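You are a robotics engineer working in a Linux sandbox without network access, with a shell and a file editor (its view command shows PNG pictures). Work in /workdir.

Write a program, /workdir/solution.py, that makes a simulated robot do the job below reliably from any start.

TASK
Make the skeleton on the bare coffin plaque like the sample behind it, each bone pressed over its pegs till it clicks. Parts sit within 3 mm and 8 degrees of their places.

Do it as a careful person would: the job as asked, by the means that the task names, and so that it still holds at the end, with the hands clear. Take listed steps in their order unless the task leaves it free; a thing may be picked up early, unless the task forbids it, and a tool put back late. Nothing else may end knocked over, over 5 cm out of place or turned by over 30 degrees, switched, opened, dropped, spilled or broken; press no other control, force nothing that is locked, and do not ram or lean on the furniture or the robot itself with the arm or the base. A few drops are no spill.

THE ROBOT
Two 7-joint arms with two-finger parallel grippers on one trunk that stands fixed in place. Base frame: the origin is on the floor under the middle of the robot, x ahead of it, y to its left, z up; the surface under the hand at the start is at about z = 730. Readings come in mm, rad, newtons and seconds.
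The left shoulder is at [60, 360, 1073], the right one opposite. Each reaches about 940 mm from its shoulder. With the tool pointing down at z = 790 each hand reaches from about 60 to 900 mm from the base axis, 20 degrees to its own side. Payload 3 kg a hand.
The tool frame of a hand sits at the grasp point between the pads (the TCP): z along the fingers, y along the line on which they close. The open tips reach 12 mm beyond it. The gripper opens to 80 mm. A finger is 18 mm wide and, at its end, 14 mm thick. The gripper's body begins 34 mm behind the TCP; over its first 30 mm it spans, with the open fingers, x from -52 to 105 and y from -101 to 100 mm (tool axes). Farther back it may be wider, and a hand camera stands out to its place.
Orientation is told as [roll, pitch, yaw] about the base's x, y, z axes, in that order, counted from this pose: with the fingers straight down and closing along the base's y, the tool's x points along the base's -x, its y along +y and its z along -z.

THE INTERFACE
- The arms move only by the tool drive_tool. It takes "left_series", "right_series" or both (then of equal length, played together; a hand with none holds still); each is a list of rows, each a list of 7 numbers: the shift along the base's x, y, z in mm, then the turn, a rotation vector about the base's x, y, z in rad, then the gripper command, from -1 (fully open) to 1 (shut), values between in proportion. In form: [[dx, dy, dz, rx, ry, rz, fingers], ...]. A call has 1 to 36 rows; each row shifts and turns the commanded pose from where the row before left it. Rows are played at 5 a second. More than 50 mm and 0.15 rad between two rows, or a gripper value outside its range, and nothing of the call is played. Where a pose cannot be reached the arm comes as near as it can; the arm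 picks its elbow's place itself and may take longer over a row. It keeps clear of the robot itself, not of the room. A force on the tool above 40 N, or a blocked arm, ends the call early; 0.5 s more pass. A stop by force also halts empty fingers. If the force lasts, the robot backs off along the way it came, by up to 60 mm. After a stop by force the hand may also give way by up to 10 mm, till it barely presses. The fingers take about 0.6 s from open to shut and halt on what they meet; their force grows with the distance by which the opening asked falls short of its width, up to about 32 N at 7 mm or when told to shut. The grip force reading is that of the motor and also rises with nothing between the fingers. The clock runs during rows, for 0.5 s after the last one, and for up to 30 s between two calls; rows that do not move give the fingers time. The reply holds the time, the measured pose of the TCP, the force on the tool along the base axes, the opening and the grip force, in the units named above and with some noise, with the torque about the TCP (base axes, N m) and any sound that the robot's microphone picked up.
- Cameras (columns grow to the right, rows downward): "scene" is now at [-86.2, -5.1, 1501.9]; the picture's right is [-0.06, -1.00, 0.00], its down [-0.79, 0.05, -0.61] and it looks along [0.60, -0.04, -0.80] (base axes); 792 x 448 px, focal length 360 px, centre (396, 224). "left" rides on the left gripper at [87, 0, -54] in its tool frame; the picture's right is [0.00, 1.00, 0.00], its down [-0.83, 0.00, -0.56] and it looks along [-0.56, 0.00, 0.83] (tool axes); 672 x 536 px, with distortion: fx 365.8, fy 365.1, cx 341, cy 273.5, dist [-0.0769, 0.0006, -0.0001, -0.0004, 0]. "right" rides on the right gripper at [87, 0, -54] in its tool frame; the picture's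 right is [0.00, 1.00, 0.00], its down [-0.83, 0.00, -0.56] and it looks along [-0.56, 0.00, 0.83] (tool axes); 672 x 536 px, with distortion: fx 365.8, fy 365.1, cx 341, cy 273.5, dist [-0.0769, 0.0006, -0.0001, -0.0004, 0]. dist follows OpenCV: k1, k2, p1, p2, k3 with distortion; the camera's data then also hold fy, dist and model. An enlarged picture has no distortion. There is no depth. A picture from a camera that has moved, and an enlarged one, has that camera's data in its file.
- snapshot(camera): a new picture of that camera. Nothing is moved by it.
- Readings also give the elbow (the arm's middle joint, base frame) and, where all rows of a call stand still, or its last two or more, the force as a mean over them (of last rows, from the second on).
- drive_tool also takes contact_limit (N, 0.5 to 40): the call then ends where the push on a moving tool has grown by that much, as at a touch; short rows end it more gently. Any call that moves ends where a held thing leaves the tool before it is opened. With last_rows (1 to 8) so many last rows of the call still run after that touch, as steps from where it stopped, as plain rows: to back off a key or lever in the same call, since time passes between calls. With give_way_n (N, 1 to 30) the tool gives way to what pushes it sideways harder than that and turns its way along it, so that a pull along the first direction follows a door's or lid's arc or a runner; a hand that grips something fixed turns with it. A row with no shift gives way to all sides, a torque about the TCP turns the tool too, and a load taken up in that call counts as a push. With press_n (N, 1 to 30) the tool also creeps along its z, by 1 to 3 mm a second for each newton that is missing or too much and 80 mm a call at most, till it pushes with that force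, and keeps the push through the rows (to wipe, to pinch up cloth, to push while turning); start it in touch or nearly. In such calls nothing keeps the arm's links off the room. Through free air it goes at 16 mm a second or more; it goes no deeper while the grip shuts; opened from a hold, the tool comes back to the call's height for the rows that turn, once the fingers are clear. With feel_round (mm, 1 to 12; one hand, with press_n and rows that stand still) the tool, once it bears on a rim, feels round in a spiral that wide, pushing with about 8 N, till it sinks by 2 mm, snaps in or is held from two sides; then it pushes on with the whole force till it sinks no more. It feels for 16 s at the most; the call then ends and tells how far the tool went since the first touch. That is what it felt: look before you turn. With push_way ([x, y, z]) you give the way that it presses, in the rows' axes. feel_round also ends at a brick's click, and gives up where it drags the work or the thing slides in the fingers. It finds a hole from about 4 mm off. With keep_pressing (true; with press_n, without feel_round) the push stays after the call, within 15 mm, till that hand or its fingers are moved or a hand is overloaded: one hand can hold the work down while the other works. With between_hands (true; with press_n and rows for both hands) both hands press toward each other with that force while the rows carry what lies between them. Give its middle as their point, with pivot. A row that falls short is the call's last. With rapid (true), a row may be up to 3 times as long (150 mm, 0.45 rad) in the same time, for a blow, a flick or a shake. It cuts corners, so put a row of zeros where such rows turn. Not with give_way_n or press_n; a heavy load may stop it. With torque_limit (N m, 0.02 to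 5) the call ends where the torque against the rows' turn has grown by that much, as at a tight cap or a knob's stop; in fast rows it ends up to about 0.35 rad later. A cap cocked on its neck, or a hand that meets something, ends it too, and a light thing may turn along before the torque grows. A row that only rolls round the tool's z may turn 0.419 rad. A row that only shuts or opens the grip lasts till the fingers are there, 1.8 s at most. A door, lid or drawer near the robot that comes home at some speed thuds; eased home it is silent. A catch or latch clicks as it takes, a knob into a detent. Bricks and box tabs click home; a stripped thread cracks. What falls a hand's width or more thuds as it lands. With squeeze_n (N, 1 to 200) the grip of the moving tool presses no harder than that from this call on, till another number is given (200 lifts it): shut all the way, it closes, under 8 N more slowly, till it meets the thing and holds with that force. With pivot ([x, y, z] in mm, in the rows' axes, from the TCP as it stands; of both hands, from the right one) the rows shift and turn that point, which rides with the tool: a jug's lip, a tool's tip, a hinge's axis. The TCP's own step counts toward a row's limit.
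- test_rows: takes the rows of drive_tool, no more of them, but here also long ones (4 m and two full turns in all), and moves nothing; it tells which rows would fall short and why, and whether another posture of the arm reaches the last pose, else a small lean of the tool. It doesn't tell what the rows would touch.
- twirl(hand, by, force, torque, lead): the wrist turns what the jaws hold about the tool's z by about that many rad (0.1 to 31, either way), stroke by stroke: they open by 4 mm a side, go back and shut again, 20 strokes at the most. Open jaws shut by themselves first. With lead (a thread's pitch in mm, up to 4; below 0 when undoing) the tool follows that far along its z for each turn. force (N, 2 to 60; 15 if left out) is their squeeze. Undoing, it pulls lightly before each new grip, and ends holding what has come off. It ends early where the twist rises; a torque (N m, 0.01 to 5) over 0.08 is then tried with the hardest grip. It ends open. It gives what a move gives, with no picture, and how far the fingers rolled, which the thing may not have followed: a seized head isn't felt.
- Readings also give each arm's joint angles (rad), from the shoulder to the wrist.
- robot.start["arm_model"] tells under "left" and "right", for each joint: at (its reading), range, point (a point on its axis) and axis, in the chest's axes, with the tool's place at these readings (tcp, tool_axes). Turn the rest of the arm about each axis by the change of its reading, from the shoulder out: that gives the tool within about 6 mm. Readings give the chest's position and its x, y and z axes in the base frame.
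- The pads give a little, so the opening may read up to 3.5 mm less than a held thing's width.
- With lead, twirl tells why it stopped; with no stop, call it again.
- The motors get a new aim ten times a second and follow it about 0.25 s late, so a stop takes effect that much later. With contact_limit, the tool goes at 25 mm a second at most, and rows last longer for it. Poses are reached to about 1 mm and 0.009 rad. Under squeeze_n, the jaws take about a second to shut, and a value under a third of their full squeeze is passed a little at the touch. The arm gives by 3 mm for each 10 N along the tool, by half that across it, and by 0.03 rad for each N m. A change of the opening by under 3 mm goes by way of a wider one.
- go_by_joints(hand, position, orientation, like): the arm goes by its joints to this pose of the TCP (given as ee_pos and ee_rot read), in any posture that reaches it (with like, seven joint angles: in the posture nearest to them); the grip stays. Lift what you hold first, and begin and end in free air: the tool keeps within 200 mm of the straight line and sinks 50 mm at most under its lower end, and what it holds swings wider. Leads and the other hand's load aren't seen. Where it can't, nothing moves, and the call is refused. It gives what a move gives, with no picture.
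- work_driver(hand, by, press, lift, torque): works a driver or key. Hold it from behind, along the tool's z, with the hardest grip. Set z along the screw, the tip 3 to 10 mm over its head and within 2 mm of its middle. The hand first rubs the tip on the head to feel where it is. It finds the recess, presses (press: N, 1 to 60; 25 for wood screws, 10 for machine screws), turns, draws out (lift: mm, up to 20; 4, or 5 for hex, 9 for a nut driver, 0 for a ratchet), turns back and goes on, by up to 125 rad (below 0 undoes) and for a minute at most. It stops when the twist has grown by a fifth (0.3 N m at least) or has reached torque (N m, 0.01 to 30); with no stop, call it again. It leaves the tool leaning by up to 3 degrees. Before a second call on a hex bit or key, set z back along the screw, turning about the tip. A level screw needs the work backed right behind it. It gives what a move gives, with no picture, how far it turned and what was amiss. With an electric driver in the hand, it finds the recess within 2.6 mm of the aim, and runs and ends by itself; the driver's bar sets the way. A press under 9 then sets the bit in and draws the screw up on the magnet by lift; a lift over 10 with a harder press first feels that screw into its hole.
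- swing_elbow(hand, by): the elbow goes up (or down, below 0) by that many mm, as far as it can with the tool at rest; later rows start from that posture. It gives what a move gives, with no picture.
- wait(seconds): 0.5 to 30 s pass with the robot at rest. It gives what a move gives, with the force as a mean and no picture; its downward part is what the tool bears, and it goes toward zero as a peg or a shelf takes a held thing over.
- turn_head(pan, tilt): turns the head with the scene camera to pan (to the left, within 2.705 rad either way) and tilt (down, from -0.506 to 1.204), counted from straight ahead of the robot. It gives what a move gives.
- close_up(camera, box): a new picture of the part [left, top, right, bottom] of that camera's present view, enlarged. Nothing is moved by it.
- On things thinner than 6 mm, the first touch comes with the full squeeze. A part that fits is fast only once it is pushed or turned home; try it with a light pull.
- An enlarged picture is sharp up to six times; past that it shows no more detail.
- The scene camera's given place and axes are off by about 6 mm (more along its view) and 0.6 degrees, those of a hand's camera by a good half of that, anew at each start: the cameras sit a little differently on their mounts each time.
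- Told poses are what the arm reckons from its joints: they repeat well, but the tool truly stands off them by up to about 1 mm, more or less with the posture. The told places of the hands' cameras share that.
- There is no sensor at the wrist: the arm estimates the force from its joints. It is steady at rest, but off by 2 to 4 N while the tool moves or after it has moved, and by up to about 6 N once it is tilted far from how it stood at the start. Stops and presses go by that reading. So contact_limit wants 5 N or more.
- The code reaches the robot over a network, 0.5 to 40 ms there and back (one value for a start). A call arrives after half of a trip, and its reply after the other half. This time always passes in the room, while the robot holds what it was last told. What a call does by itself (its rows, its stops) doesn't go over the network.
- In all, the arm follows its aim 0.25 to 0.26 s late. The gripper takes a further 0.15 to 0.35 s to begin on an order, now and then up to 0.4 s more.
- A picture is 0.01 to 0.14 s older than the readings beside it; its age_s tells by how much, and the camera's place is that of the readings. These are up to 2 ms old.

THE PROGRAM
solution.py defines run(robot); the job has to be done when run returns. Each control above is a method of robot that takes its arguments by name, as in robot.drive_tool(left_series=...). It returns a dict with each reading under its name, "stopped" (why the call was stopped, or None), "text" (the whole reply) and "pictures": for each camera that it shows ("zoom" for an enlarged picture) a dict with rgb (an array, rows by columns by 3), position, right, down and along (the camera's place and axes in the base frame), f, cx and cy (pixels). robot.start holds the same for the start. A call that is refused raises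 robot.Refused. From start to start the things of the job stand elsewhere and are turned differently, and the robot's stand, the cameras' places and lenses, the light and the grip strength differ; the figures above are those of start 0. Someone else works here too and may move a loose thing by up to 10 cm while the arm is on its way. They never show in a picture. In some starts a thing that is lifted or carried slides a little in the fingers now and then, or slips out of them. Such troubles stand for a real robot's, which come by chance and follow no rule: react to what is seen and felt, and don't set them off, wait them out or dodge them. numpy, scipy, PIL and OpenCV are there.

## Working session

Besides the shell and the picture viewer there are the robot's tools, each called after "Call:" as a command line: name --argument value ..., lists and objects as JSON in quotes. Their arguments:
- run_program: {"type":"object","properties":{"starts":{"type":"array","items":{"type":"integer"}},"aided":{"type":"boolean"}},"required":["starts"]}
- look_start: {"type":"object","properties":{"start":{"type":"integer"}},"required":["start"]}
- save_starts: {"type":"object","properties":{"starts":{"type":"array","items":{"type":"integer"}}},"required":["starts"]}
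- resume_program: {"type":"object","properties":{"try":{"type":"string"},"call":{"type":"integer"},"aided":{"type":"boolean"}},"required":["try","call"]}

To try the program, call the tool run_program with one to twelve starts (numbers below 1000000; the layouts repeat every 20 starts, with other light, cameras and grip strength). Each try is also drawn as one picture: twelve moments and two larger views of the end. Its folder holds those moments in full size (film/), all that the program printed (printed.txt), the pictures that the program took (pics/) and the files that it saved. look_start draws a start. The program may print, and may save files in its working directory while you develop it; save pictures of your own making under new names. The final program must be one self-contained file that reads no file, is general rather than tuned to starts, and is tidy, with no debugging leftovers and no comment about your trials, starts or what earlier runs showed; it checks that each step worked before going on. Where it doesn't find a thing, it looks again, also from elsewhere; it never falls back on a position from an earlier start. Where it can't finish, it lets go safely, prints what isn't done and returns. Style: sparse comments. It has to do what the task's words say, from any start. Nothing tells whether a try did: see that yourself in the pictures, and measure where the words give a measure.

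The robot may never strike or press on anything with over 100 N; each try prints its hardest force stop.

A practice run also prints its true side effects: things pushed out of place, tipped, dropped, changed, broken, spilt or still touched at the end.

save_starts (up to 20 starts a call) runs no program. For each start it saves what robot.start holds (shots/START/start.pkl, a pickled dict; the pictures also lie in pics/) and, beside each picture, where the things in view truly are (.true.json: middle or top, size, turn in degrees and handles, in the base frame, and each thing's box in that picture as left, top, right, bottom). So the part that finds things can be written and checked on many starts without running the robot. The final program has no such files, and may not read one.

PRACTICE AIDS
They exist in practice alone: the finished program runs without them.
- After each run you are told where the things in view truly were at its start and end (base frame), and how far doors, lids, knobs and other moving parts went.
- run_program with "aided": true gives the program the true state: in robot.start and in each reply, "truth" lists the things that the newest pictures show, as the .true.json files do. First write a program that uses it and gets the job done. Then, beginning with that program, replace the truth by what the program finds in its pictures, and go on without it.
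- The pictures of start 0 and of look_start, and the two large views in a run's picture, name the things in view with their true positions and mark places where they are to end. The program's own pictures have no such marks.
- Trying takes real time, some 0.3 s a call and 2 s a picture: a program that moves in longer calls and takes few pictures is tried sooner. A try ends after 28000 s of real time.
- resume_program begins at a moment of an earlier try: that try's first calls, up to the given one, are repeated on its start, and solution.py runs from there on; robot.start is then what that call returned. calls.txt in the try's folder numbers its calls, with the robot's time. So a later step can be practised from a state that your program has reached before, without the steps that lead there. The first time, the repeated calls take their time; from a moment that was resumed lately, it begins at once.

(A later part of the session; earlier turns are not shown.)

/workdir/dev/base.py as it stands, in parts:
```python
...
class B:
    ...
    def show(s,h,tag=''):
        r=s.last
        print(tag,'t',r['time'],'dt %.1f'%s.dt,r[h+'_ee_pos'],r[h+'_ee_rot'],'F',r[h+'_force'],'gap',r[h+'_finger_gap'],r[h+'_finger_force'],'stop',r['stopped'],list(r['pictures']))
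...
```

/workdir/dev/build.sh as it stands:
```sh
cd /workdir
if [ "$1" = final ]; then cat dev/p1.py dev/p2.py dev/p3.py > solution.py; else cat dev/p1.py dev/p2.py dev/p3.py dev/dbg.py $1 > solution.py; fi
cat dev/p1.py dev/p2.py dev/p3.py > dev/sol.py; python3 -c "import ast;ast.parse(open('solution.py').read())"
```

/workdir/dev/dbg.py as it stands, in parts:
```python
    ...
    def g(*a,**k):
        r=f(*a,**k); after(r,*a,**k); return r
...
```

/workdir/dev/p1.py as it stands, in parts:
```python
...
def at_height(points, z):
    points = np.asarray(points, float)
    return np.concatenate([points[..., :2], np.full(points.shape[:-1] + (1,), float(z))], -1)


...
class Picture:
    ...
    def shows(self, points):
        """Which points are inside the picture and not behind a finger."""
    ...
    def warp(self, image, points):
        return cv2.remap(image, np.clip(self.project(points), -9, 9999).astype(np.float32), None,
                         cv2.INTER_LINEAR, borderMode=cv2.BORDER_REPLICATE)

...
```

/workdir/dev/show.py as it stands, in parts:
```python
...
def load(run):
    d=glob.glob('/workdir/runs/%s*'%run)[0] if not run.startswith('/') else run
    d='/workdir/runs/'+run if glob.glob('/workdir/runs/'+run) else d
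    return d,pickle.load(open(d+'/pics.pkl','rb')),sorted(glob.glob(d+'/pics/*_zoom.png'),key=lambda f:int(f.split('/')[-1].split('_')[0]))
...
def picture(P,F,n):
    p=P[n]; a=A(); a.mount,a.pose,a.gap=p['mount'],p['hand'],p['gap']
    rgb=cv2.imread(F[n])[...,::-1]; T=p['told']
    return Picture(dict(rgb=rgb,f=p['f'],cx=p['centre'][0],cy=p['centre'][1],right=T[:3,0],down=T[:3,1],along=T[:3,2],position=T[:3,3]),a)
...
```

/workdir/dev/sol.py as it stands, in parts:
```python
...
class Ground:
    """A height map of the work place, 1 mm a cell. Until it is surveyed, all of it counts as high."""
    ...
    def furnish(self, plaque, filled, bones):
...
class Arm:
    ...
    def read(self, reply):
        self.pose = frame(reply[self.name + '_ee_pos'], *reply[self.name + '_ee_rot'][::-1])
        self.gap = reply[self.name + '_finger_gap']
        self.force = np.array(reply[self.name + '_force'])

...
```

```bash
cd /workdir; cat dev/p3.py
```

```text
# ---------------------------------------------------------------- the job

class GiveUp(Exception):
    pass


class Bone:
    def __init__(self, kind, pose, score=0.0):
        self.kind, self.pose, self.score = kind, pose, score


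# hold: the hand in the bone's frame. goal: the bone's pose on the mat, or its turn on the seat.
Plan = namedtuple('Plan', 'cost key arm hold width opening goal to_seat')


class Job:
    def __init__(self, robot):
        self.link = Link(robot)
        self.arms = [Arm(self.link, 'left'), Arm(self.link, 'right')]
        self.ground = Ground()
        self.plaque = None
        self.bones, self.filled, self.unclicked = [], [], []
        self.held, self.grip_gap, self.last_seen = None, 0.0, None

    # ---- getting about

    def route(self, arm, start, goal, opening):
        """Paths from start to goal with their costs, the best first."""
        points = hand_points(opening)
        if self.held:
            points = np.vstack([points, apply(self.held.pose, self.held.kind.rim[::5])])
        stride = 30 if self.held else 40
        top = max(start[2, 3], goal[2, 3])
        middle = (start[:3, 3] + goal[:3, 3]) / 2
        inward = unit((arm.rest[:3, 3] - middle) * [1, 0.3, 0])
        ways = []
        for lift, back in product((0, 50, 130), (0, 80, 180)):
            via = [shifted(p, *(inward * back + [0, 0, (top + lift - p[2, 3]) * (lift > 0)])) for p in (start, goal)]
            raised = [shifted(p, z=v[2, 3] - p[2, 3]) for p, v in zip((start, goal), via)]
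            stops = [start, raised[0], *via, raised[1], goal]
            for extra_turns in (0, 1, -1):
                path = []
                for i, (a, b) in enumerate(zip(stops, stops[1:])):
                    if i == 2 or not np.allclose(a, b):
                        path += interpolate(a, b, stride, extra_turns * (i == 2))
                cost, last = arm.posture(np.array([start] + path))
                if np.abs(np.diff(last)).max() < 2:
                    depth = self.ground.overlap(np.array(path), points).max()
                    ways.append((cost[1:].max() + 10 * depth + 0.1 * len(path) + 0.03 * lift * bool(self.held), path))
        return sorted(ways, key=lambda way: way[0])

    def travel(self, arm, goal):
        for other in self.arms:
            if other is not arm and apart(other.pose, other.rest) > 30:
                self.park(other)
        self.ground.furnish(self.plaque, self.filled, self.bones)
        for cost, path in self.route(arm, arm.pose, goal, arm.gap if self.held else arm.opening)[:6]:
            if cost < NEVER and arm.can_follow(path):
                return arm.follow(path) and np.linalg.norm(arm.pose[:3, 3] - goal[:3, 3]) < 8
        return False

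    def park(self, arm):
        self.ground.furnish(self.plaque, self.filled, self.bones)
        ways = self.route(arm, arm.pose, arm.rest, arm.opening)
        path = next((path for _, path in ways[:6] if arm.can_follow(path)), None)
        if path is None or not arm.follow(path):
            arm.rise(max(arm.rest[2, 3] - arm.pose[2, 3], 10))
            arm.read(self.link.call('go_by_joints', hand=arm.name, position=arm.rest[:3, 3].tolist(), orientation=[0, 0, 0]))

    def look(self, arm, target, distance, turn=0.0, leans=(30, 20, 10, 0, -10), zoom=1.0):
        """A picture of target from as near to above as the arm can get, or None."""
        self.ground.furnish(self.plaque, self.filled, self.bones)
        bearing = arm.bearing(target)
        options = list(product(range(len(leans)), range(0, 301, 25)))
        poses = np.array([shifted(viewpoint(target, distance, bearing + turn * DEG * arm.side, leans[i] * DEG),
                                  -back * np.cos(bearing), -back * np.sin(bearing)) for i, back in options])
        costs = arm.posture(poses)[0] + 10 * self.ground.overlap(poses, hand_points(80)) + np.dot(options, [0.6, 0.02])
        arm.opening = 0 if self.held else 80
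        if any(self.travel(arm, poses[i]) for i in np.argsort(costs)[:3]):
            return arm.picture(zoom)
        return None

    def nearer_arm(self, point):
        return min(self.arms, key=lambda arm: np.linalg.norm(arm.shoulder[:2] - point[:2]))

    # ---- finding things

    def find_plaque(self):
        for arm in self.arms:
            arm.move(arm.rest, 40)
        for arm, (x, y, turn, lean) in product(self.arms, [(400, 80, 0, 0), (450, 200, 0, -15), (350, 0, 0, 20)]):
            arm.move(frame((x, y * arm.side, TABLE + 290), turn, lean * DEG), 40)
            fit = self.search_plaque(arm.picture(), frame((650, 0, self.ground.level + PLATE)), 400)
            if fit:
                self.plaque = frame(fit.pose[:3, 3] * [1, 1, 0] + [0, 0, self.ground.level + PLATE], heading(fit.pose))
                return arm
            arm.move(arm.rest, 40)
        raise GiveUp('the plaque was not found')

    def search_plaque(self, picture, near, half, spread=(10, 10, 5, 0.5, 0.5, 4)):
        match, pose = match_border(picture, near, (half, half), np.arange(-180, 180, 4) * DEG)
        fit = Fit([picture], Plaque(self.filled), pose, spread, 8)
        return fit if match > 0.15 and fit.score > 0.3 else None

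    def find_sample(self, arm):
        middle = apply(self.plaque, [300, 0, 143])
        for distance, turn in ((440, 0), (500, 15), (500, -15)):
            arm.move(viewpoint(middle, distance, turn * DEG, -30 * DEG), 40)
            picture = arm.picture(1.3)
            match, pose = max((match_border(picture, frame(middle + [x, 0, 0], pitch=-SAMPLE_RISE), (6, 150), [0])
                               for x in range(-120, 121, 8)), key=lambda found: found[0])
            if match > 0.15:
                self.ground.add_sample(frame((*pose[:2, 3], self.ground.level)))
                return
        raise GiveUp('the sample was not found')

    def touch(self, arm, point, limit):
        """Lowers the shut fingers on point until they bear on something; the height of that, or None."""
        self.ground.furnish(self.plaque, self.filled, self.bones)
        options = list(product(range(0, 360, 30), (0, 12, -12, 24, -24)))
        poses = np.array([tips_at(point, yaw * DEG, lean * DEG) for yaw, lean in options])
        costs = arm.posture(poses)[0] + 10 * self.ground.overlap(shifted(poses, z=3), hand_points(0)) + [
            0.1 * abs(lean) + abs(wrap(yaw * DEG - heading(arm.pose))) for yaw, lean in options]
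        arm.opening = 0
        for pose in poses[np.argsort(costs)[:4]]:
            if self.travel(arm, shifted(pose, z=35)):
                met = not (arm.move(shifted(pose, z=9), 4, 0, contact_limit=limit)
                           and arm.move(shifted(pose, z=-9), 1.5, contact_limit=limit))
                height = apply(arm.pose, [[9, 0, -12], [-9, 0, -12]])[:, 2].min()
                arm.rise(35)
                return height if met else None
        return None

    def calibrate(self, arm):
        """Finds how the camera sits on its mount, from views of the plaque at several turns of the hand
        and from a touch on its face."""
        marks = np.vstack([CORNERS] + [apply(seat.pose, at_height(seat.kind.holes, PEG)) for seat in SEATS])
        for _ in range(3):
            views = []
            for turn, lean, distance in ((-160, 20, 260), (-80, 28, 260), (0, 33, 270), (60, 28, 260), (0, 5, 230)):
                picture = self.look(arm, apply(self.plaque, [-30, 0, 0]), distance, turn, (lean,), 1.15)
                fit = picture and self.search_plaque(picture, self.plaque, 130, (10, 10, 10, 1, 1, 4))
                if fit:
                    seen = marks[picture.shows(apply(fit.pose, marks))]
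                    views.append((picture.told, seen, apply(inverse(picture.camera) @ fit.pose, seen)))
                    self.plaque = frame((*fit.pose[:2, 3], self.plaque[2, 3]), heading(fit.pose))
            if len(views) < 4:
                continue
            mount, plaque, miss = fit_mount(views, self.plaque, 3.0)
            if miss < 1.2:
                self.plaque, self.ground.level = plaque, plaque[2, 3] - PLATE
                face = self.touch(arm, apply(plaque, [-22.5, 0, 0]), 6)
                if face is not None and abs(face - plaque[2, 3]) < 5:
                    arm.mount, self.plaque, _ = fit_mount(views, shifted(plaque, z=face - plaque[2, 3]), 0.01)
                    self.ground.level = face - PLATE
                    return
        raise GiveUp(f'the {arm.name} camera could not be calibrated')

    def settled(self, pose):
        """A bone's pose, laid flat on the mat, the table or the plaque where it was seen so."""
        for level in self.ground.level + np.array([0, -BOARD, PLATE]):
            if abs(pose[2, 3] - level) < 3.5 and tilt(pose) < 6 * DEG:
                return frame((*pose[:2, 3], level), heading(pose))
        return pose

    def note_bones(self, picture, middle, half, level=None):
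        """Enters the loose bones that the picture shows around middle."""
        for kind, fit in detect_bones(picture, KINDS, middle, half, level or self.ground.level):
            at_sample = np.abs(apply(inverse(self.ground.sample), fit.pose[:3, 3])[:2]).max() < 105
            if at_sample or any(apart(self.plaque @ seat.pose, fit.pose) < 12 for seat in self.filled):
                continue
            rough = self.ground.level - BOARD * (fit.pose[2, 3] < self.ground.level - 6.5)
            flat = frame((*fit.pose[:2, 3], rough), heading(fit.pose))
            on_plaque = np.abs(apply(inverse(self.plaque), fit.pose[:3, 3])[:2] / [175, 90]).max() < 1
            pose = fit.pose if on_plaque else Fit([picture], kind, flat, (8, 8, .1, .1, .1, 5), 5).pose
            same = [bone for bone in self.bones if apart(bone.pose, pose) < 20]
            if not same or fit.score > same[0].score:
                self.bones = [bone for bone in self.bones if bone not in same] + [Bone(kind, pose, fit.score)]

    def scan(self, arm, target, distance, turn=0.0, zoom=1.2):
        picture = self.look(arm, target, distance, turn, zoom=zoom)
        if picture:
            self.note_bones(picture, target, distance * 0.8)
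        return picture

    def survey(self, first):
        pictures = []
        for arm in sorted(self.arms, key=lambda arm: arm is not first):
            self.calibrate(arm)
            for x, y, distance, zoom in ((-80, 250, 290, 1.15), (120, 250, 290, 1.15), (20, 430, 370, 1.0)):
                pictures.append(self.scan(arm, apply(self.plaque, [x, y * arm.side, 0]), distance, zoom=zoom))
        self.ground.survey([picture for picture in pictures if picture], self.plaque, self.bones)

    def loose_bone(self, seat, last_seen):
        """A loose bone for the seat, from its own side if there are two; looks about if none is known."""
        needed = sum(other.kind is seat.kind and other not in self.filled for other in SEATS)
        spots = [(last_seen, 220, 0), (last_seen, 300, -60)] if last_seen is not None else []
        spots += [(apply(self.plaque, [x, y, 0]), 260, turn) for turn in (0, -50)
                  for y in (0, 220, -220, 400, -400) for x in (-110, 90)]
        while True:
            known = [bone for bone in self.bones if bone.kind is seat.kind]
            if len(known) >= needed or (known and len(spots) < 20):
                return min(known, key=lambda bone: apart(bone.pose, self.plaque @ seat.pose @ frame((0, 5 * seat.pose[1, 3], 0))))
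            if not spots:
                return None
            target, distance, turn = spots.pop(0)
            self.scan(self.nearer_arm(target), target, distance, turn)

    def track_plaque(self, picture, covered=None):
        fit = Fit([picture], Plaque(self.filled, covered), self.flat_plaque(), (2, 2, 0.7, 0.3, 0.3, 1), 3.5)
        if fit.score < 0.4:
            return False
        self.plaque = fit.pose
        return True

    def refind_plaque(self, arm):
        for distance, turn in ((280, 0), (350, -50), (350, 40)):
            picture = self.look(arm, self.plaque[:3, 3], distance, turn)
            fit = picture and self.search_plaque(picture, self.flat_plaque(), 200, (10, 10, 0.7, 0.25, 0.25, 4))
            if fit:
                self.plaque = fit.pose
                return True
        return False

    def flat_plaque(self):
        return frame((*self.plaque[:2, 3], self.ground.level + PLATE), heading(self.plaque))

    # ---- planning

    def effort(self, arm, poses, opening):
        return (np.maximum(arm.posture(poses)[0], arm.posture(shifted(poses, z=HOVER))[0])
                + 10 * self.ground.overlap(poses, hand_points(opening)))

    def pickups(self, bone, grips, leans, banned):
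        """Ways to take the bone from where it lies, as plans without a goal."""
        for arm, grip, flip, (lean, dislike), room in product(self.arms, grips, (0, 1), leans.items(), (18, 8)):
            key, opening = (arm.name, grip, flip, lean), min(grip[2] + room, 80)
            hold = hold_pose(grip, flip, lean * DEG)
            cost = self.effort(arm, bone.pose @ hold, opening) + dislike + 2 * (room < 10) + 0.03 * abs(grip[1])
            yield Plan(cost + 15 * banned.count(key), key, arm, hold, grip[2], opening, None, False)

    def plans(self, bone, seat, banned, detours):
        """The bone goes straight to its seat, or by way of a free spot from which it can be taken well."""
        self.ground.furnish(self.plaque, self.filled, [other for other in self.bones if other is not bone])
        direct, placings = [], []
        for plan in self.pickups(bone, bone.kind.seat_grips, {30: 0, 22: 1.5, 15: 3.5, 37: 2}, banned):
            for turn in [np.eye(4), frame(yaw=np.pi)][:1 + bone.kind.reversible]:
                cost = self.effort(plan.arm, self.flat_plaque() @ seat.pose @ turn @ plan.hold, plan.width + 6)
                direct.append(plan._replace(cost=plan.cost + cost + 30 * (tilt(bone.pose) > 0.05), goal=turn, to_seat=True))
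                placings.append((cost + abs(plan.key[3] - 30) / 5 + 15 * banned.count(plan.key), plan))
        direct.sort(key=lambda plan: plan.cost)
        if direct[0].cost < 5:
            return direct
        spots = np.array([frame((x, y, self.ground.level), turn * DEG)
                          for x, y in self.ground.free_spots() for turn in range(0, 360, 30)]).reshape(-1, 4, 4)
        onward = np.full(len(spots), NEVER)
        for cost, plan in sorted(placings, key=lambda item: item[0])[:12:2]:
            onward = np.minimum(onward, cost + self.effort(plan.arm, spots @ plan.hold, plan.width + 18))
        onward += 0.003 * np.linalg.norm(spots[:, :2, 3] - (self.plaque @ seat.pose)[:2, 3], axis=1)
        leans = {15: 0, 0: 0.5, 30: 0.5, -10: 2, 38: 2, 45: 4}
        fetches = []
        for plan in sorted(self.pickups(bone, bone.kind.grips, leans, banned), key=lambda plan: plan.cost)[:10]:
            costs = onward + self.effort(plan.arm, spots @ plan.hold, plan.width + 12)
            costs += 0.004 * np.linalg.norm(spots[:, :2, 3] - bone.pose[:2, 3], axis=1)
            costs += 0.5 * np.arccos(np.clip(dot(spots[:, :3, 0], bone.pose[:3, 0]), -1, 1))
            if len(costs):
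                fetches.append(plan._replace(cost=plan.cost + costs.min() + 5 + 4 * detours, goal=spots[costs.argmin()]))
        return sorted(direct + fetches, key=lambda plan: plan.cost)

    def landing(self, plan, seat):
        return self.plaque @ seat.pose @ plan.goal if plan.to_seat else plan.goal

    def carried(self, pose, bone_pose):
        return shifted(pose, z=max(self.ground.level + CARRY - bone_pose[2, 3], 18))

    def rehearse(self, plan, bone, seat):
        """Whether the arm, now over the bone, can follow the rest of the plan."""
        grasp, landing = bone.pose @ plan.hold, self.landing(plan, seat)
        release = landing @ plan.hold
        ways = self.route(plan.arm, self.carried(grasp, bone.pose), self.carried(release, landing), plan.width)
        return any(cost < NEVER and plan.arm.can_follow([grasp] + path + [release]) for cost, path in ways[:3])

    # ---- handling

    def sight(self, arm, bone):
        """Measures the bone from close by; tells whether it still lies where it was known to."""
        picture, before = arm.picture(1.5), bone.pose
        found = [fit for _, fit in detect_bones(picture, [bone.kind], before[:2, 3], 110, before[2, 3])
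                 if all(apart(other.pose, fit.pose) > 15 for other in self.bones if other is not bone)
                 and all(apart(self.plaque @ seat.pose, fit.pose) > 12 for seat in self.filled)]
        if not found:
            self.bones.remove(bone)
            return False
        pose = min(found, key=lambda fit: apart(fit.pose, before)).pose
        if bone.kind.reversible and pose[:2, 0] @ before[:2, 0] < 0:
            pose = pose @ frame(yaw=np.pi)
        pose = self.settled(Fit([picture], bone.kind, pose, (3, 3, 6, 6, 6, 3), 2).pose)
        bone.pose = Fit([picture], bone.kind, pose, (3, 3, .05, .05, .05, 3), 2.5).pose
        change = untwist(inverse(before) @ bone.pose)
        return np.linalg.norm(change[:3]) < 7 and np.linalg.norm(change[3:]) < 7 * DEG

    def view_held(self, arm, picture, spread):
        """Fits the held bone in the picture; tells whether it is seen between the fingers."""
        kind, guess = self.held.kind, arm.pose @ self.held.pose
        fit = Fit([picture], kind, guess, spread, 2.5)
        if fit.score < 0.6:
            guesses = [arm.pose @ frame(pitch=pitch * DEG) @ self.held.pose @ frame((x, 0, z), yaw * DEG)
                       for x, z, pitch, yaw in [(0, 0, 0, 0), (4, 0, 0, 0), (-4, 0, 0, 0), (0, -4, 0, 0), (0, 0, 12, 0),
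                                                (0, 0, -12, 0), (0, 0, 0, 10), (0, 0, 0, -10)]]
            fits = [Fit([picture], kind, guess, (4, 2, 3, 3, 10, 8), 3) for guess in guesses]
            fit = max([fit] + [other for other in fits if other.score > fit.score + 0.08], key=lambda fit: fit.score)
        if fit.score > 0.4:
            self.held.pose = inverse(arm.pose) @ fit.pose
        return fit.score > 0.4

    def pick(self, plan, bone):
        arm, grasp = plan.arm, bone.pose @ plan.hold
        if arm.move(shifted(grasp, z=16), 15, 0) and arm.move(grasp, 4, contact_limit=9):
            arm.set_fingers(0)
            self.held, self.grip_gap = Bone(bone.kind, inverse(arm.pose) @ bone.pose), arm.gap
            if -4 < arm.gap - plan.width < 5 and self.view_held(arm, arm.picture(1.3, 536), (2, 2, .2, .4, .4, 4)):
                self.bones.remove(bone)
                return arm.move(self.carried(arm.pose, bone.pose), 10) or self.abort(arm, plan)
            self.held = None
            arm.set_fingers(plan.opening)
        arm.move(shifted(grasp, z=HOVER), 15)
        return False

    def holding(self, arm):
        return self.held is not None and arm.gap > self.grip_gap - 4

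    def let_go(self, arm, opening):
        """Opens the fingers and draws back, with the bone entered where it was left."""
        self.bones.append(Bone(self.held.kind, self.settled(arm.pose @ self.held.pose)))
        self.held = None
        arm.set_fingers(opening)
        arm.rise(HOVER)

    def abort(self, arm, plan):
        """After a mishap on the way: puts the bone down on the mat, or notes that it is lost."""
        if self.holding(arm):
            self.ground.furnish(self.plaque, self.filled, self.bones)
            now = arm.pose @ self.held.pose
            spots = np.array([frame((x, y, self.ground.level), heading(now)) for x, y in self.ground.free_spots()])
            costs = self.effort(arm, spots @ inverse(self.held.pose), plan.width + 12)
            for i in np.argsort(costs + 0.02 * np.linalg.norm(spots[:, :2, 3] - now[:2, 3], axis=1))[:4]:
                if self.holding(arm) and self.put_down(arm, spots[i], plan.width):
                    return False
            if self.holding(arm):
                arm.move(shifted(arm.pose, z=self.ground.level - (arm.pose @ self.held.pose)[2, 3]), 3, contact_limit=6)
                self.let_go(arm, plan.width + 8)
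                return False
        self.last_seen = (arm.pose @ self.held.pose)[:3, 3] * [1, 1, 0] + [0, 0, self.ground.level]
        self.held = None
        arm.rise(HOVER)
        return False

    def put_down(self, arm, spot, width):
        if not self.travel(arm, self.carried(spot @ inverse(self.held.pose), spot)) or not self.holding(arm):
            return False
        self.view_held(arm, arm.picture(1.3, 536), (1, 1, 1, 1, 3, 2))
        release = spot @ inverse(self.held.pose)
        arm.move(shifted(release, z=12), 10, 0)
        arm.move(shifted(release, z=-0.5), 3, contact_limit=6)
        self.let_go(arm, width + 12)
        return True

    def aim(self, plan, seat):
        """The hand's pose that seats the held bone, from one picture of both; None if either isn't seen."""
        arm = plan.arm
        picture = arm.picture(1.15, 536)
        if self.holding(arm) and self.view_held(arm, picture, (1, 1, .4, .5, 1, 2)) and self.track_plaque(picture, seat):
            return self.landing(plan, seat) @ inverse(self.held.pose)
        return None

    def press_on(self, plan, seat):
        """Brings the held bone over its pegs and presses it home; tells whether it is on them."""
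        arm, clicks = plan.arm, self.link.clicks
        for attempt in range(5):
            landing = self.landing(plan, seat)
            over = self.carried(landing @ inverse(self.held.pose), landing)
            if not (self.travel(arm, over) and self.holding(arm)):
                break
            goal = self.aim(plan, seat)
            if goal is not None:
                arm.move(shifted(goal, z=PEG + 4.5), 5)
                goal = self.aim(plan, seat)
            if goal is None:
                arm.rise(max(over[2, 3] - arm.pose[2, 3], 1))
                if not self.holding(arm) or not self.refind_plaque(arm):
                    break
                continue
            arm.move(shifted(goal, z=PEG + 2), 2)
            arm.move(shifted(goal, z=3), 1.5, 3)
            if arm.pose[2, 3] - goal[2, 3] > 5.5 and attempt >= 1:
                arm.follow([arm.pose], 2, press_n=10, push_way=[0, 0, -1], feel_round=3)
            if arm.pose[2, 3] - goal[2, 3] <= 5.5 or self.link.clicks > clicks:
                return self.push_home(arm, goal, seat, plan.width, clicks)
            arm.rise(18)
        return self.abort(arm, plan)

    def push_home(self, arm, goal, seat, width, clicks):
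        if self.link.clicks == clicks:
            arm.move(shifted(arm.pose, z=min(goal[2, 3] - arm.pose[2, 3], 0) - 2), 1.5, 2)
        for _ in range(3):
            if self.link.clicks == clicks and arm.force[2] < 12:
                arm.move(shifted(arm.pose, z=-1.5), 1, 2)
        if arm.force[2] > 12:
            arm.move(shifted(arm.pose, z=(arm.force[2] - 8) / 4), 3, 0)
        self.let_go(arm, width + 6)
        bone = self.bones.pop()
        picture = arm.picture(1.3)
        self.track_plaque(picture, seat)
        if self.link.clicks <= clicks and not self.sits(picture, seat):
            self.bones.append(bone)
            return False
        self.filled.append(seat)
        if self.link.clicks <= clicks:
            self.unclicked.append(seat)
            self.push_in(arm, seat)
        return True

    def push_in(self, arm, seat):
        """Pushes a bone that is on its pegs the last of the way with the fingertips."""
        for x, limit in ((0, 8), (0.7, 12), (-0.7, 12)):
            clicks = self.link.clicks
            self.touch(arm, apply(self.plaque @ seat.pose, at_height(x * seat.kind.holes[0], THICK)), limit)
            if self.link.clicks > clicks and seat in self.unclicked:
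                self.unclicked.remove(seat)
            if seat not in self.unclicked:
                return

    def sits(self, picture, seat):
        place = self.plaque @ seat.pose
        fit = Fit([picture], seat.kind, place, (2, 2, 2, 1, 1, 3), 2.5)
        miss = untwist(inverse(place) @ fit.pose)
        return fit.score > 0.55 and np.hypot(*miss[:2]) < 2 and miss[2] < 3 and abs(miss[5]) < 4 * DEG

    def fill(self, seat):
        banned, detours, self.last_seen = [], 0, None
        for _ in range(16):
            bone = self.loose_bone(seat, self.last_seen)
            if bone is None:
                return
            plan = self.plans(bone, seat, banned, detours)[0]
            arm, self.last_seen = plan.arm, bone.pose[:3, 3]
            if plan.cost >= NEVER:
                return
            arm.opening = plan.opening
            if not self.travel(arm, shifted(bone.pose @ plan.hold, z=HOVER)):
                banned.append(plan.key)
            elif not self.sight(arm, bone):
                continue
            elif not self.rehearse(plan, bone, seat):
                banned.append(plan.key)
            elif not self.pick(plan, bone):
                if bone in self.bones and self.sight(arm, bone):
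                    banned.append(plan.key)
            elif plan.to_seat:
                if self.press_on(plan, seat):
                    return
            elif self.put_down(arm, plan.goal, plan.width):
                detours += 1
            else:
                self.abort(arm, plan)

    def inspect(self):
        """Looks the finished skeleton over, and strikes out the seats whose bones aren't in place."""
        good = set()
        for x, turn in ((-80, 0), (70, 0), (-80, -50), (70, -50)):
            target = apply(self.plaque, [x, 0, 0])
            picture = self.look(self.nearer_arm(target), target, 220, turn, zoom=1.25)
            if picture and self.track_plaque(picture):
                good |= {seat for seat in self.filled if self.sits(picture, seat)}
            if good >= set(self.filled):
                break
        self.filled = [seat for seat in self.filled if seat in good]

    def work(self):
        first = self.find_plaque()
        self.find_sample(first)
        self.survey(first)
        for _ in range(2):
            for seat in SEATS:
                if seat not in self.filled:
                    self.fill(seat)
            self.inspect()
            for seat in sorted(self.filled, key=lambda seat: seat not in self.unclicked):
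                if self.link.clicks < len(self.filled):
                    self.push_in(self.nearer_arm(apply(self.plaque, seat.pose[:3, 3])), seat)
            if len(self.filled) == len(SEATS):
                return


def run(robot):
    job = Job(robot)
    try:
        job.work()
    except GiveUp as reason:
        print('Stopped:', reason)
    for arm in job.arms:
        if job.plaque is not None and apart(arm.pose, arm.rest) > 30:
            job.park(arm)
    missing = [seat.name for seat in SEATS if seat not in job.filled or seat in job.unclicked]
    print('Not done: ' + ', '.join(missing) if missing else 'All bones clicked home and were seen in place.')
```

```bash
cd /workdir; ls runs; cat dev/x2.py; nproc; ls runs/011_start23 | head -20
```

```text
002_start0
003_start0
004_start0
005_start0
006_start15
006_start18
006_start6
006_start9
007_start0
008_start0
009_start0
010_start0
010_start18
010_start7
011_start21
011_start23
011_start26
011_start29
011_start30
011_start35
012_start26

def _run(robot):
    j=restore(robot); arm=j.arms[0]
    def trial(kind,x,turn,lean,gap,sq):
        bone=min([b for b in j.bones if b.kind is kind],key=lambda b:-b.pose[1,3])
        w=kind.seat_grips[0][2]; l=lean*DEG
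        hold=frame((x,0,0),turn*DEG)@frame((5.5*np.sin(l),0,12*np.cos(l)+9*abs(np.sin(l))+gap),pitch=l)
        arm.opening=w+18
        if not j.travel(arm,shifted(bone.pose@hold,z=HOVER)): return
        pic=arm.picture(1.5); f=[f for _,f in detect_bones(pic,[kind],bone.pose[:2,3],60,j.ground.level)]
        if not f: _p('LOST'); return
        p=f[0].pose
        if p[:2,0]@bone.pose[:2,0]<0: p=p@frame(yaw=np.pi)
        bone.pose=Fit([pic],kind,frame((*p[:2,3],j.ground.level),heading(p)),(3,3,.05,.05,.05,3),2.5).pose
        g=bone.pose@hold
        arm.move(shifted(g,z=16),15,0); arm.move(g,4); err=untwist(inverse(g)@arm.pose)[:3]; f0=arm.force[2]
        arm.opening=0; ok=arm.follow([arm.pose],4,squeeze_n=sq); f1=arm.force[2]; gp=arm.gap
        j.held=Bone(kind,inverse(arm.pose)@bone.pose); h0=j.held.pose
        arm.rise(12); s=j.view_held(arm,arm.picture(1.3,536),(2,2,1,1,2,4))
        _p('TRIAL',kind.name[:5],x,turn,lean,gap,sq,'ok' if ok else 'STOP','dF %.0f gap %.1f %.1f'%(f1-f0,gp,arm.gap),np.round(err,1),s,np.round(_P6(inverse(h0)@j.held.pose),1))
        arm.move(shifted(g,z=.3),4); j.held=None; arm.set_fingers(w+18); arm.rise(40)
    for gap,sq in ((3.2,200),(4.6,200),(3.2,15)):
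        for x in (-3,3,-1.5,1.5,0): trial(UPPER_ARM,x,0,30,gap,sq)
    for x in (9,10.5,12): trial(FOOT,x,0,30,3.2,200)
    for x in (9,10.5,12): trial(FOOT,x,0,15,2.5,200)
    for x in (9.5,11.5,13): trial(FOOT,x,180,30,3.2,200)
2
calls.txt
film
film.png
ground.png
log.txt
pics
pics.pkl
printed.txt
solution.py
states.z
```

```bash
cd /workdir; sh dev/build.sh; python3 dev/brief.py 011_start23 011_start35; python3 dev/show.py 011_start23 73 74 75 76
```

```text
== 011_start23 Not done: left upper arm bone
 395.2 !! right stopped in row 18 (right hand): the held thing left the tool; the commanded pose is now the measured one [573.3 36.9 791. ] [-0.3 -2.5
 395.2 travel FAILED right [697.48 41.45 790.25 -33.82 -0.72 176.71] [573.3 36.9 791. -20.75 14.34 107.78]
 396.9 ABORT
 396.9 PRESSED left upper arm bone False 11 11
 404.4 scan left [572.97 35.19 739.8 ] True 1
 408.1 scan left [572.97 35.19 739.8 ] True 1
 416.5 scan right [516.25 -14.84 748.42] True 1
 419.2 scan right [716.24 -15.42 747.53] True 1
 426.8 scan left [516.89 205.15 750.37] True 1
 429.8 scan left [716.89 204.57 749.49] True 1
 437.9 scan right [ 515.6 -234.83 746.46] True 1
 441.6 scan right [ 715.6 -235.41 745.58] True 1
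 447.3 scan left [517.42 385.14 751.97] True 1
 450.4 scan left [717.42 384.56 751.09] True 1
 455.4 scan right [ 515.07 -414.82 744.86] True 1
 458.8 scan right [ 715.07 -415.4 743.98] True 1
 463.9 scan right [516.25 -14.84 748.42] True 1
 467.1 scan right [716.24 -15.42 747.53] True 1
 474.9 scan left [516.89 205.15 750.37] True 1
 478.7 scan left [716.89 204.57 749.49] True 1
 487.4 scan right [ 515.6 -234.83 746.46] True 1
 491.1 scan right [ 715.6 -235.41 745.58] True 1
 499.1 scan left [517.42 385.14 751.97] True 1
 504.1 scan left [717.42 384.56 751.09] True 1
 511.0 scan right [ 515.07 -414.82 744.86] True 1
 514.0 scan right [ 715.07 -415.4 743.98] True 1
 550.8 scan right [517.27 -13.26 747.86] True 0
 553.7 scan right [717.27 -14.23 748.14] True 0
 561.1 scan left [518.34 206.74 747.66] True 0
 564.8 scan left [718.34 205.76 747.93] True 0
... 11 more
 625.3 scan right [ 716.2 -234.23 748.35] True 0
 633.5 scan left [519.22 386.74 747.48] True 0
 638.4 scan left [719.22 385.76 747.76] True 0
 645.8 scan right [ 515.32 -413.25 748.25] True 0
 648.5 scan right [ 715.32 -414.23 748.52] True 0
 658.0 END real 922 s
== 011_start35 Not done: hip bone
 91.6 PLAN rib cage [ 893.35 262.88 738.88 -167.21] 9.6 ('left', (1, 0, 56), 0, 30) [810. 300. -90.] call 66
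 113.3 !! left stopped in row 12 (left hand): the held thing left the tool; the commanded pose is now the measured one [810.9 296.4 788.8] [-2.2 -0.1 
 113.3 travel FAILED left [810.26 295.88 789.34 22.97 22.99 -87.51] [810.9 296.4 788.8 22.76 23. -87.47]
 115.0 ABORT
 119.2 scan left [810.6 300.48 739.8 ] True 13
 119.2 PLAN rib cage [ 827.27 306.76 739.8 -103.17] 4.2 ('left', (1, 0, 56), 1, 22) seat call 80
 124.6 fit sight rib cage #21 0.64 714 [ 0.43 0.06 -0.01 -0. 0. 0.05]
 146.1 at [ 0.24 -0.49 6.42] [-0.18 0.02 0.03] F [-2.8 1.4 7.2]
 157.9 PLAN skull [ 858.4 -233.44 739.8 -43.41] 6.5 ('right', (3, 18, 41.5), 1, 37) seat call 112
 202.6 sight FALSE
 202.6 PLAN hip bone [ 734.84 -288.74 738.57 77.26] 6.6 ('right', (2, 0, 51.8), 0, 15) [ 780. -270. 90.] call 140
 209.0 sight FALSE
 215.2 sight FALSE
 215.2 PLAN hip bone [ 735.37 -288.21 738.79 77.28] 6.6 ('right', (2, 0, 51.8), 0, 15) [ 780. -270. 90.] call 146
 221.7 sight FALSE
 227.9 sight FALSE
 227.9 PLAN hip bone [ 735.19 -288.63 738.38 77.35] 6.6 ('right', (2, 0, 51.8), 0, 15) [ 780. -270. 90.] call 152
 234.4 sight FALSE
 240.7 sight FALSE
 240.7 PLAN hip bone [ 735.36 -288.62 738.71 77.36] 6.6 ('right', (2, 0, 51.8), 0, 15) [ 780. -270. 90.] call 158
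 247.2 sight FALSE
 253.4 sight FALSE
 253.4 PLAN hip bone [ 735.54 -288.84 738.53 77.33] 6.6 ('right', (2, 0, 51.8), 0, 15) [ 780. -270. 90.] call 164
 259.9 sight FALSE
 266.0 sight FALSE
 266.0 PLAN hip bone [ 735.55 -288.63 738.51 77.12] 6.6 ('right', (2, 0, 51.8), 0, 15) [ 780. -270. 90.] call 170
 272.5 sight FALSE
 278.6 sight FALSE
 278.6 PLAN hip bone [ 735.92 -288.89 738.72 77.31] 6.6 ('right', (2, 0, 51.8), 0, 15) [ 780. -270. 90.] call 176
 285.1 sight FALSE
... 28 more
 700.0 PLAN hip bone [ 735.44 -288.59 738.39 77.24] 6.5 ('right', (2, 0, 51.8), 0, 15) [ 750. -270. 90.] call 481
 706.5 sight FALSE
 712.8 sight FALSE
 712.8 PLAN hip bone [ 735.38 -288.56 738.33 77.25] 6.5 ('right', (2, 0, 51.8), 0, 15) [ 750. -270. 90.] call 487
 719.3 sight FALSE
 731.6 END real 1022 s
```

View /tmp/show.png

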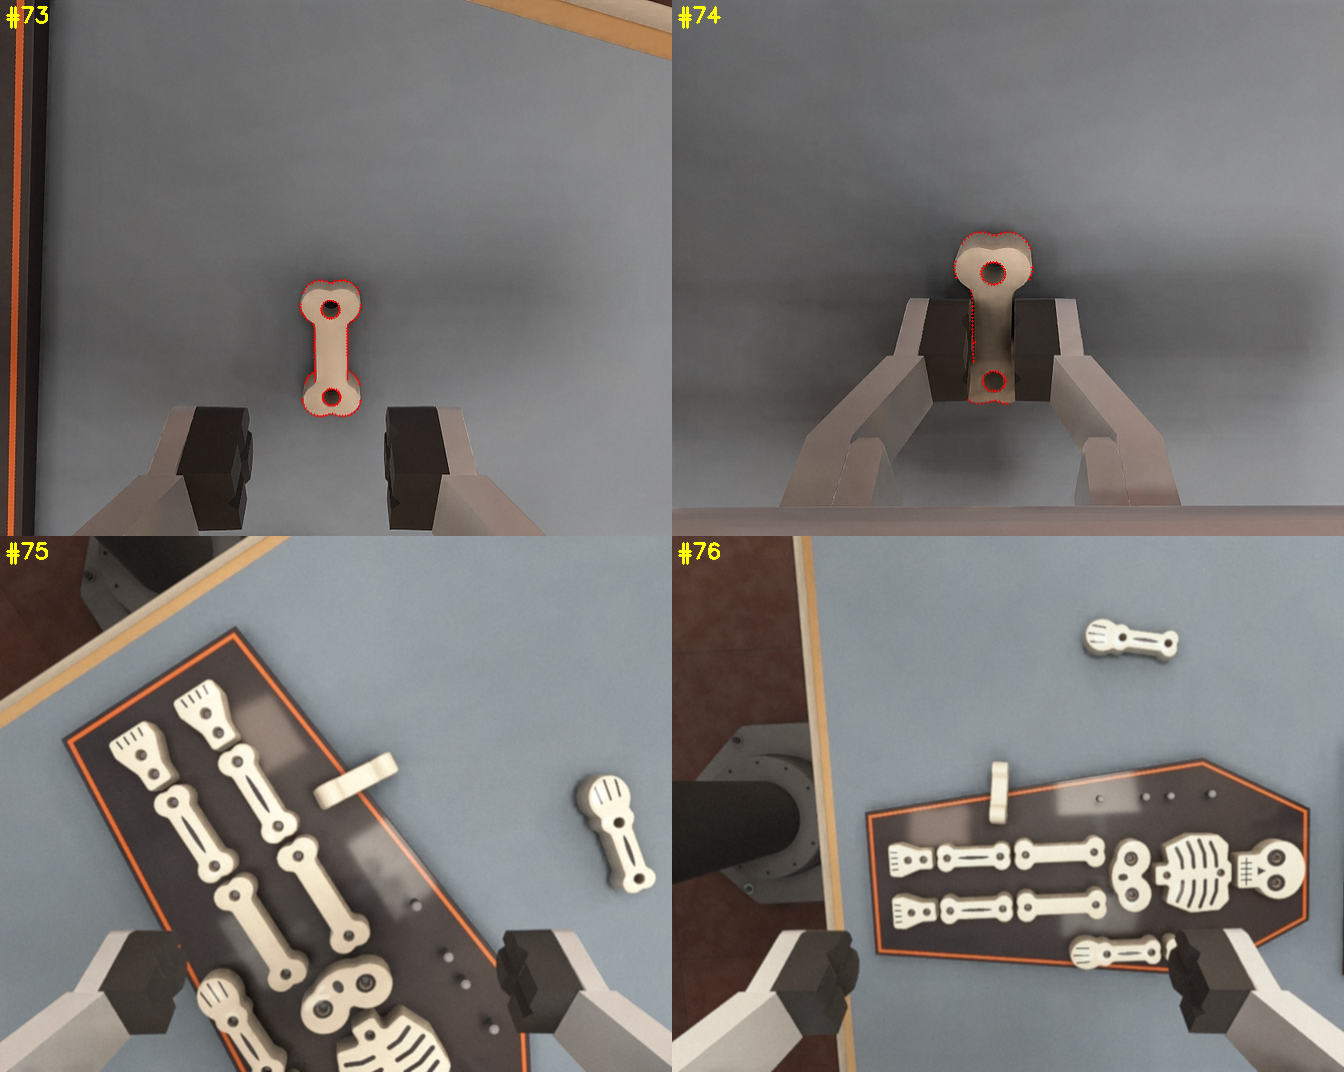

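View /workdir/runs/011_start23/film.png

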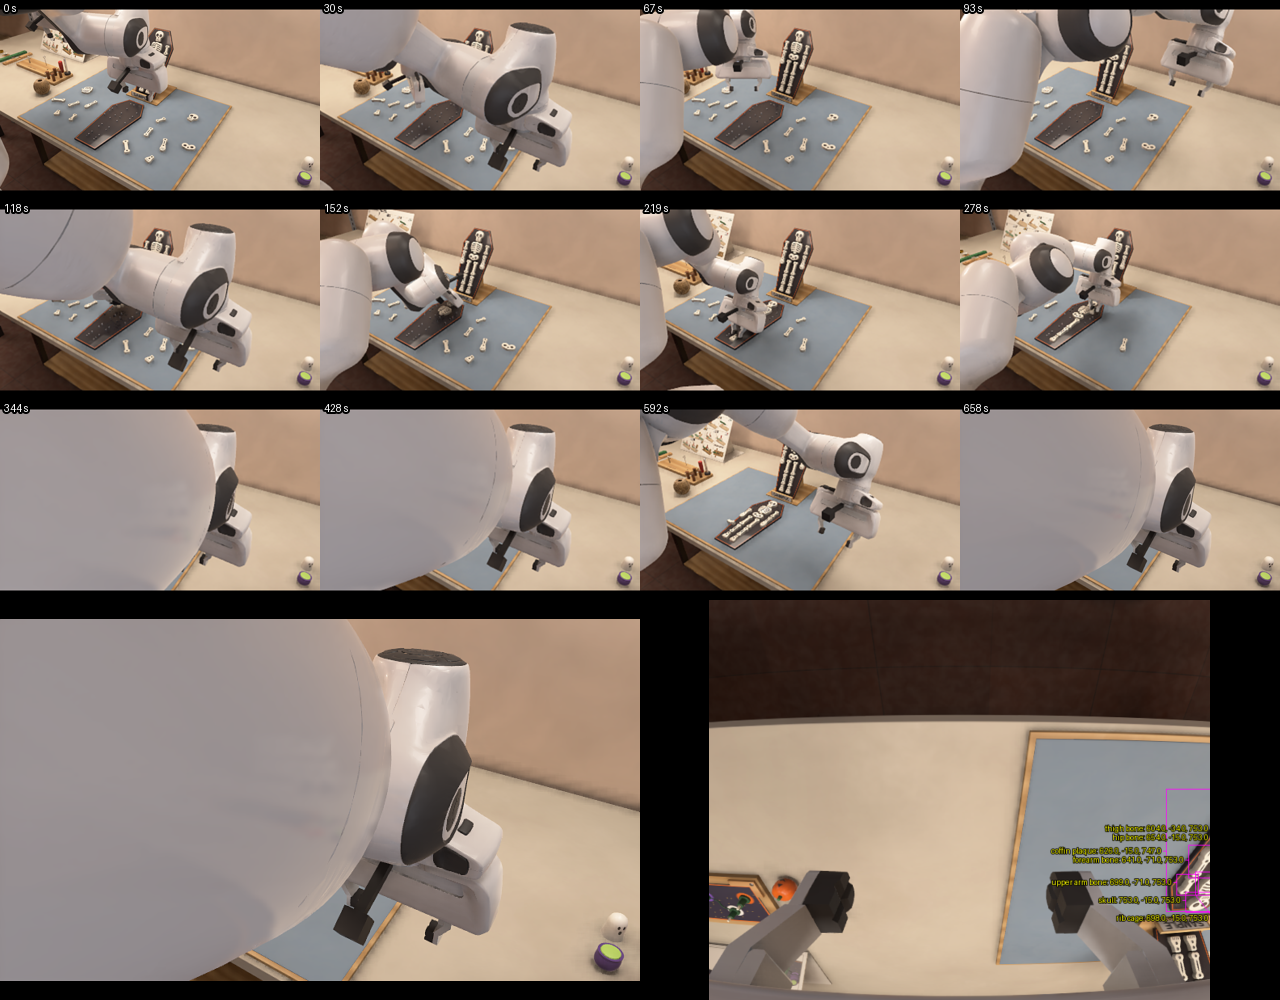

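```bash
cd /workdir; cat > /tmp/ev.py <<'E'
import sys; sys.path.insert(0,'/workdir/dev')
from show import *
import zlib
out=[]
for run,n in (('011_start23',75),('011_start21',-1),('011_start26',-2),('011_start29',-1),('011_start30',-2),('010_start7',-1),('010_start18',-2),('011_start35',30)):
    d,P,F=load(run); n=n%len(P); pic=picture(P,F,n)
    S=pickle.loads(zlib.decompress(open(d+'/states.z','rb').read())); g=S['ground']; s=S[max(k for k in S if k!='ground')]
    G=Ground(); G.level,G.fixed,G.mat=g['level'],g['fixed'].astype(np.float32),g['mat']; G.furnish(s['plaque'],[],[])
    free=(G.mat>0)&(G.heights<G.level+1)
    sp=at_height(np.argwhere(free[::12,::12])*12+G.ORIGIN,G.level); sp=sp[pic.shows(sp)]
    t=pic.channels['tone']; o=pic.channels['orange']
    m=np.median(pic.warp(t,sp[None])); mo=np.median(pic.warp(o,sp[None]))
    im=cv2.imread(F[n]); 
    a=np.clip((t-m)*200+60,0,255).astype(np.uint8); b=((t-m>.35)&(o<mo+.6)).astype(np.uint8)*255
    print(run,n,round(m,2),round(mo,2),np.percentile(t-m,[90,97,99]).round(2))
    out.append(np.hstack([cv2.resize(x,(336,268)) for x in (im,cv2.cvtColor(b,8))]))
cv2.imwrite('/tmp/show.png',np.vstack([np.hstack(out[i:i+2]) for i in range(0,8,2)]))
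E
python3 /tmp/ev.py
```

```text
011_start23 75 4.99 -0.05 [0.6  0.72 1.02]
011_start21 92 4.88 -0.08 [0.74 0.77 1.25]
011_start26 83 4.74 -0.08 [0.74 0.89 1.29]
011_start29 123 4.89 -0.04 [0.76 0.88 1.2 ]
011_start30 86 4.54 -0.08 [0.78 0.93 1.15]
010_start7 99 4.8 -0.03 [0.77 0.88 1.31]
010_start18 90 4.59 -0.12 [0.79 0.88 1.29]
011_start35 30 4.44 -0.2 [0.85 1.09 1.4 ]
```

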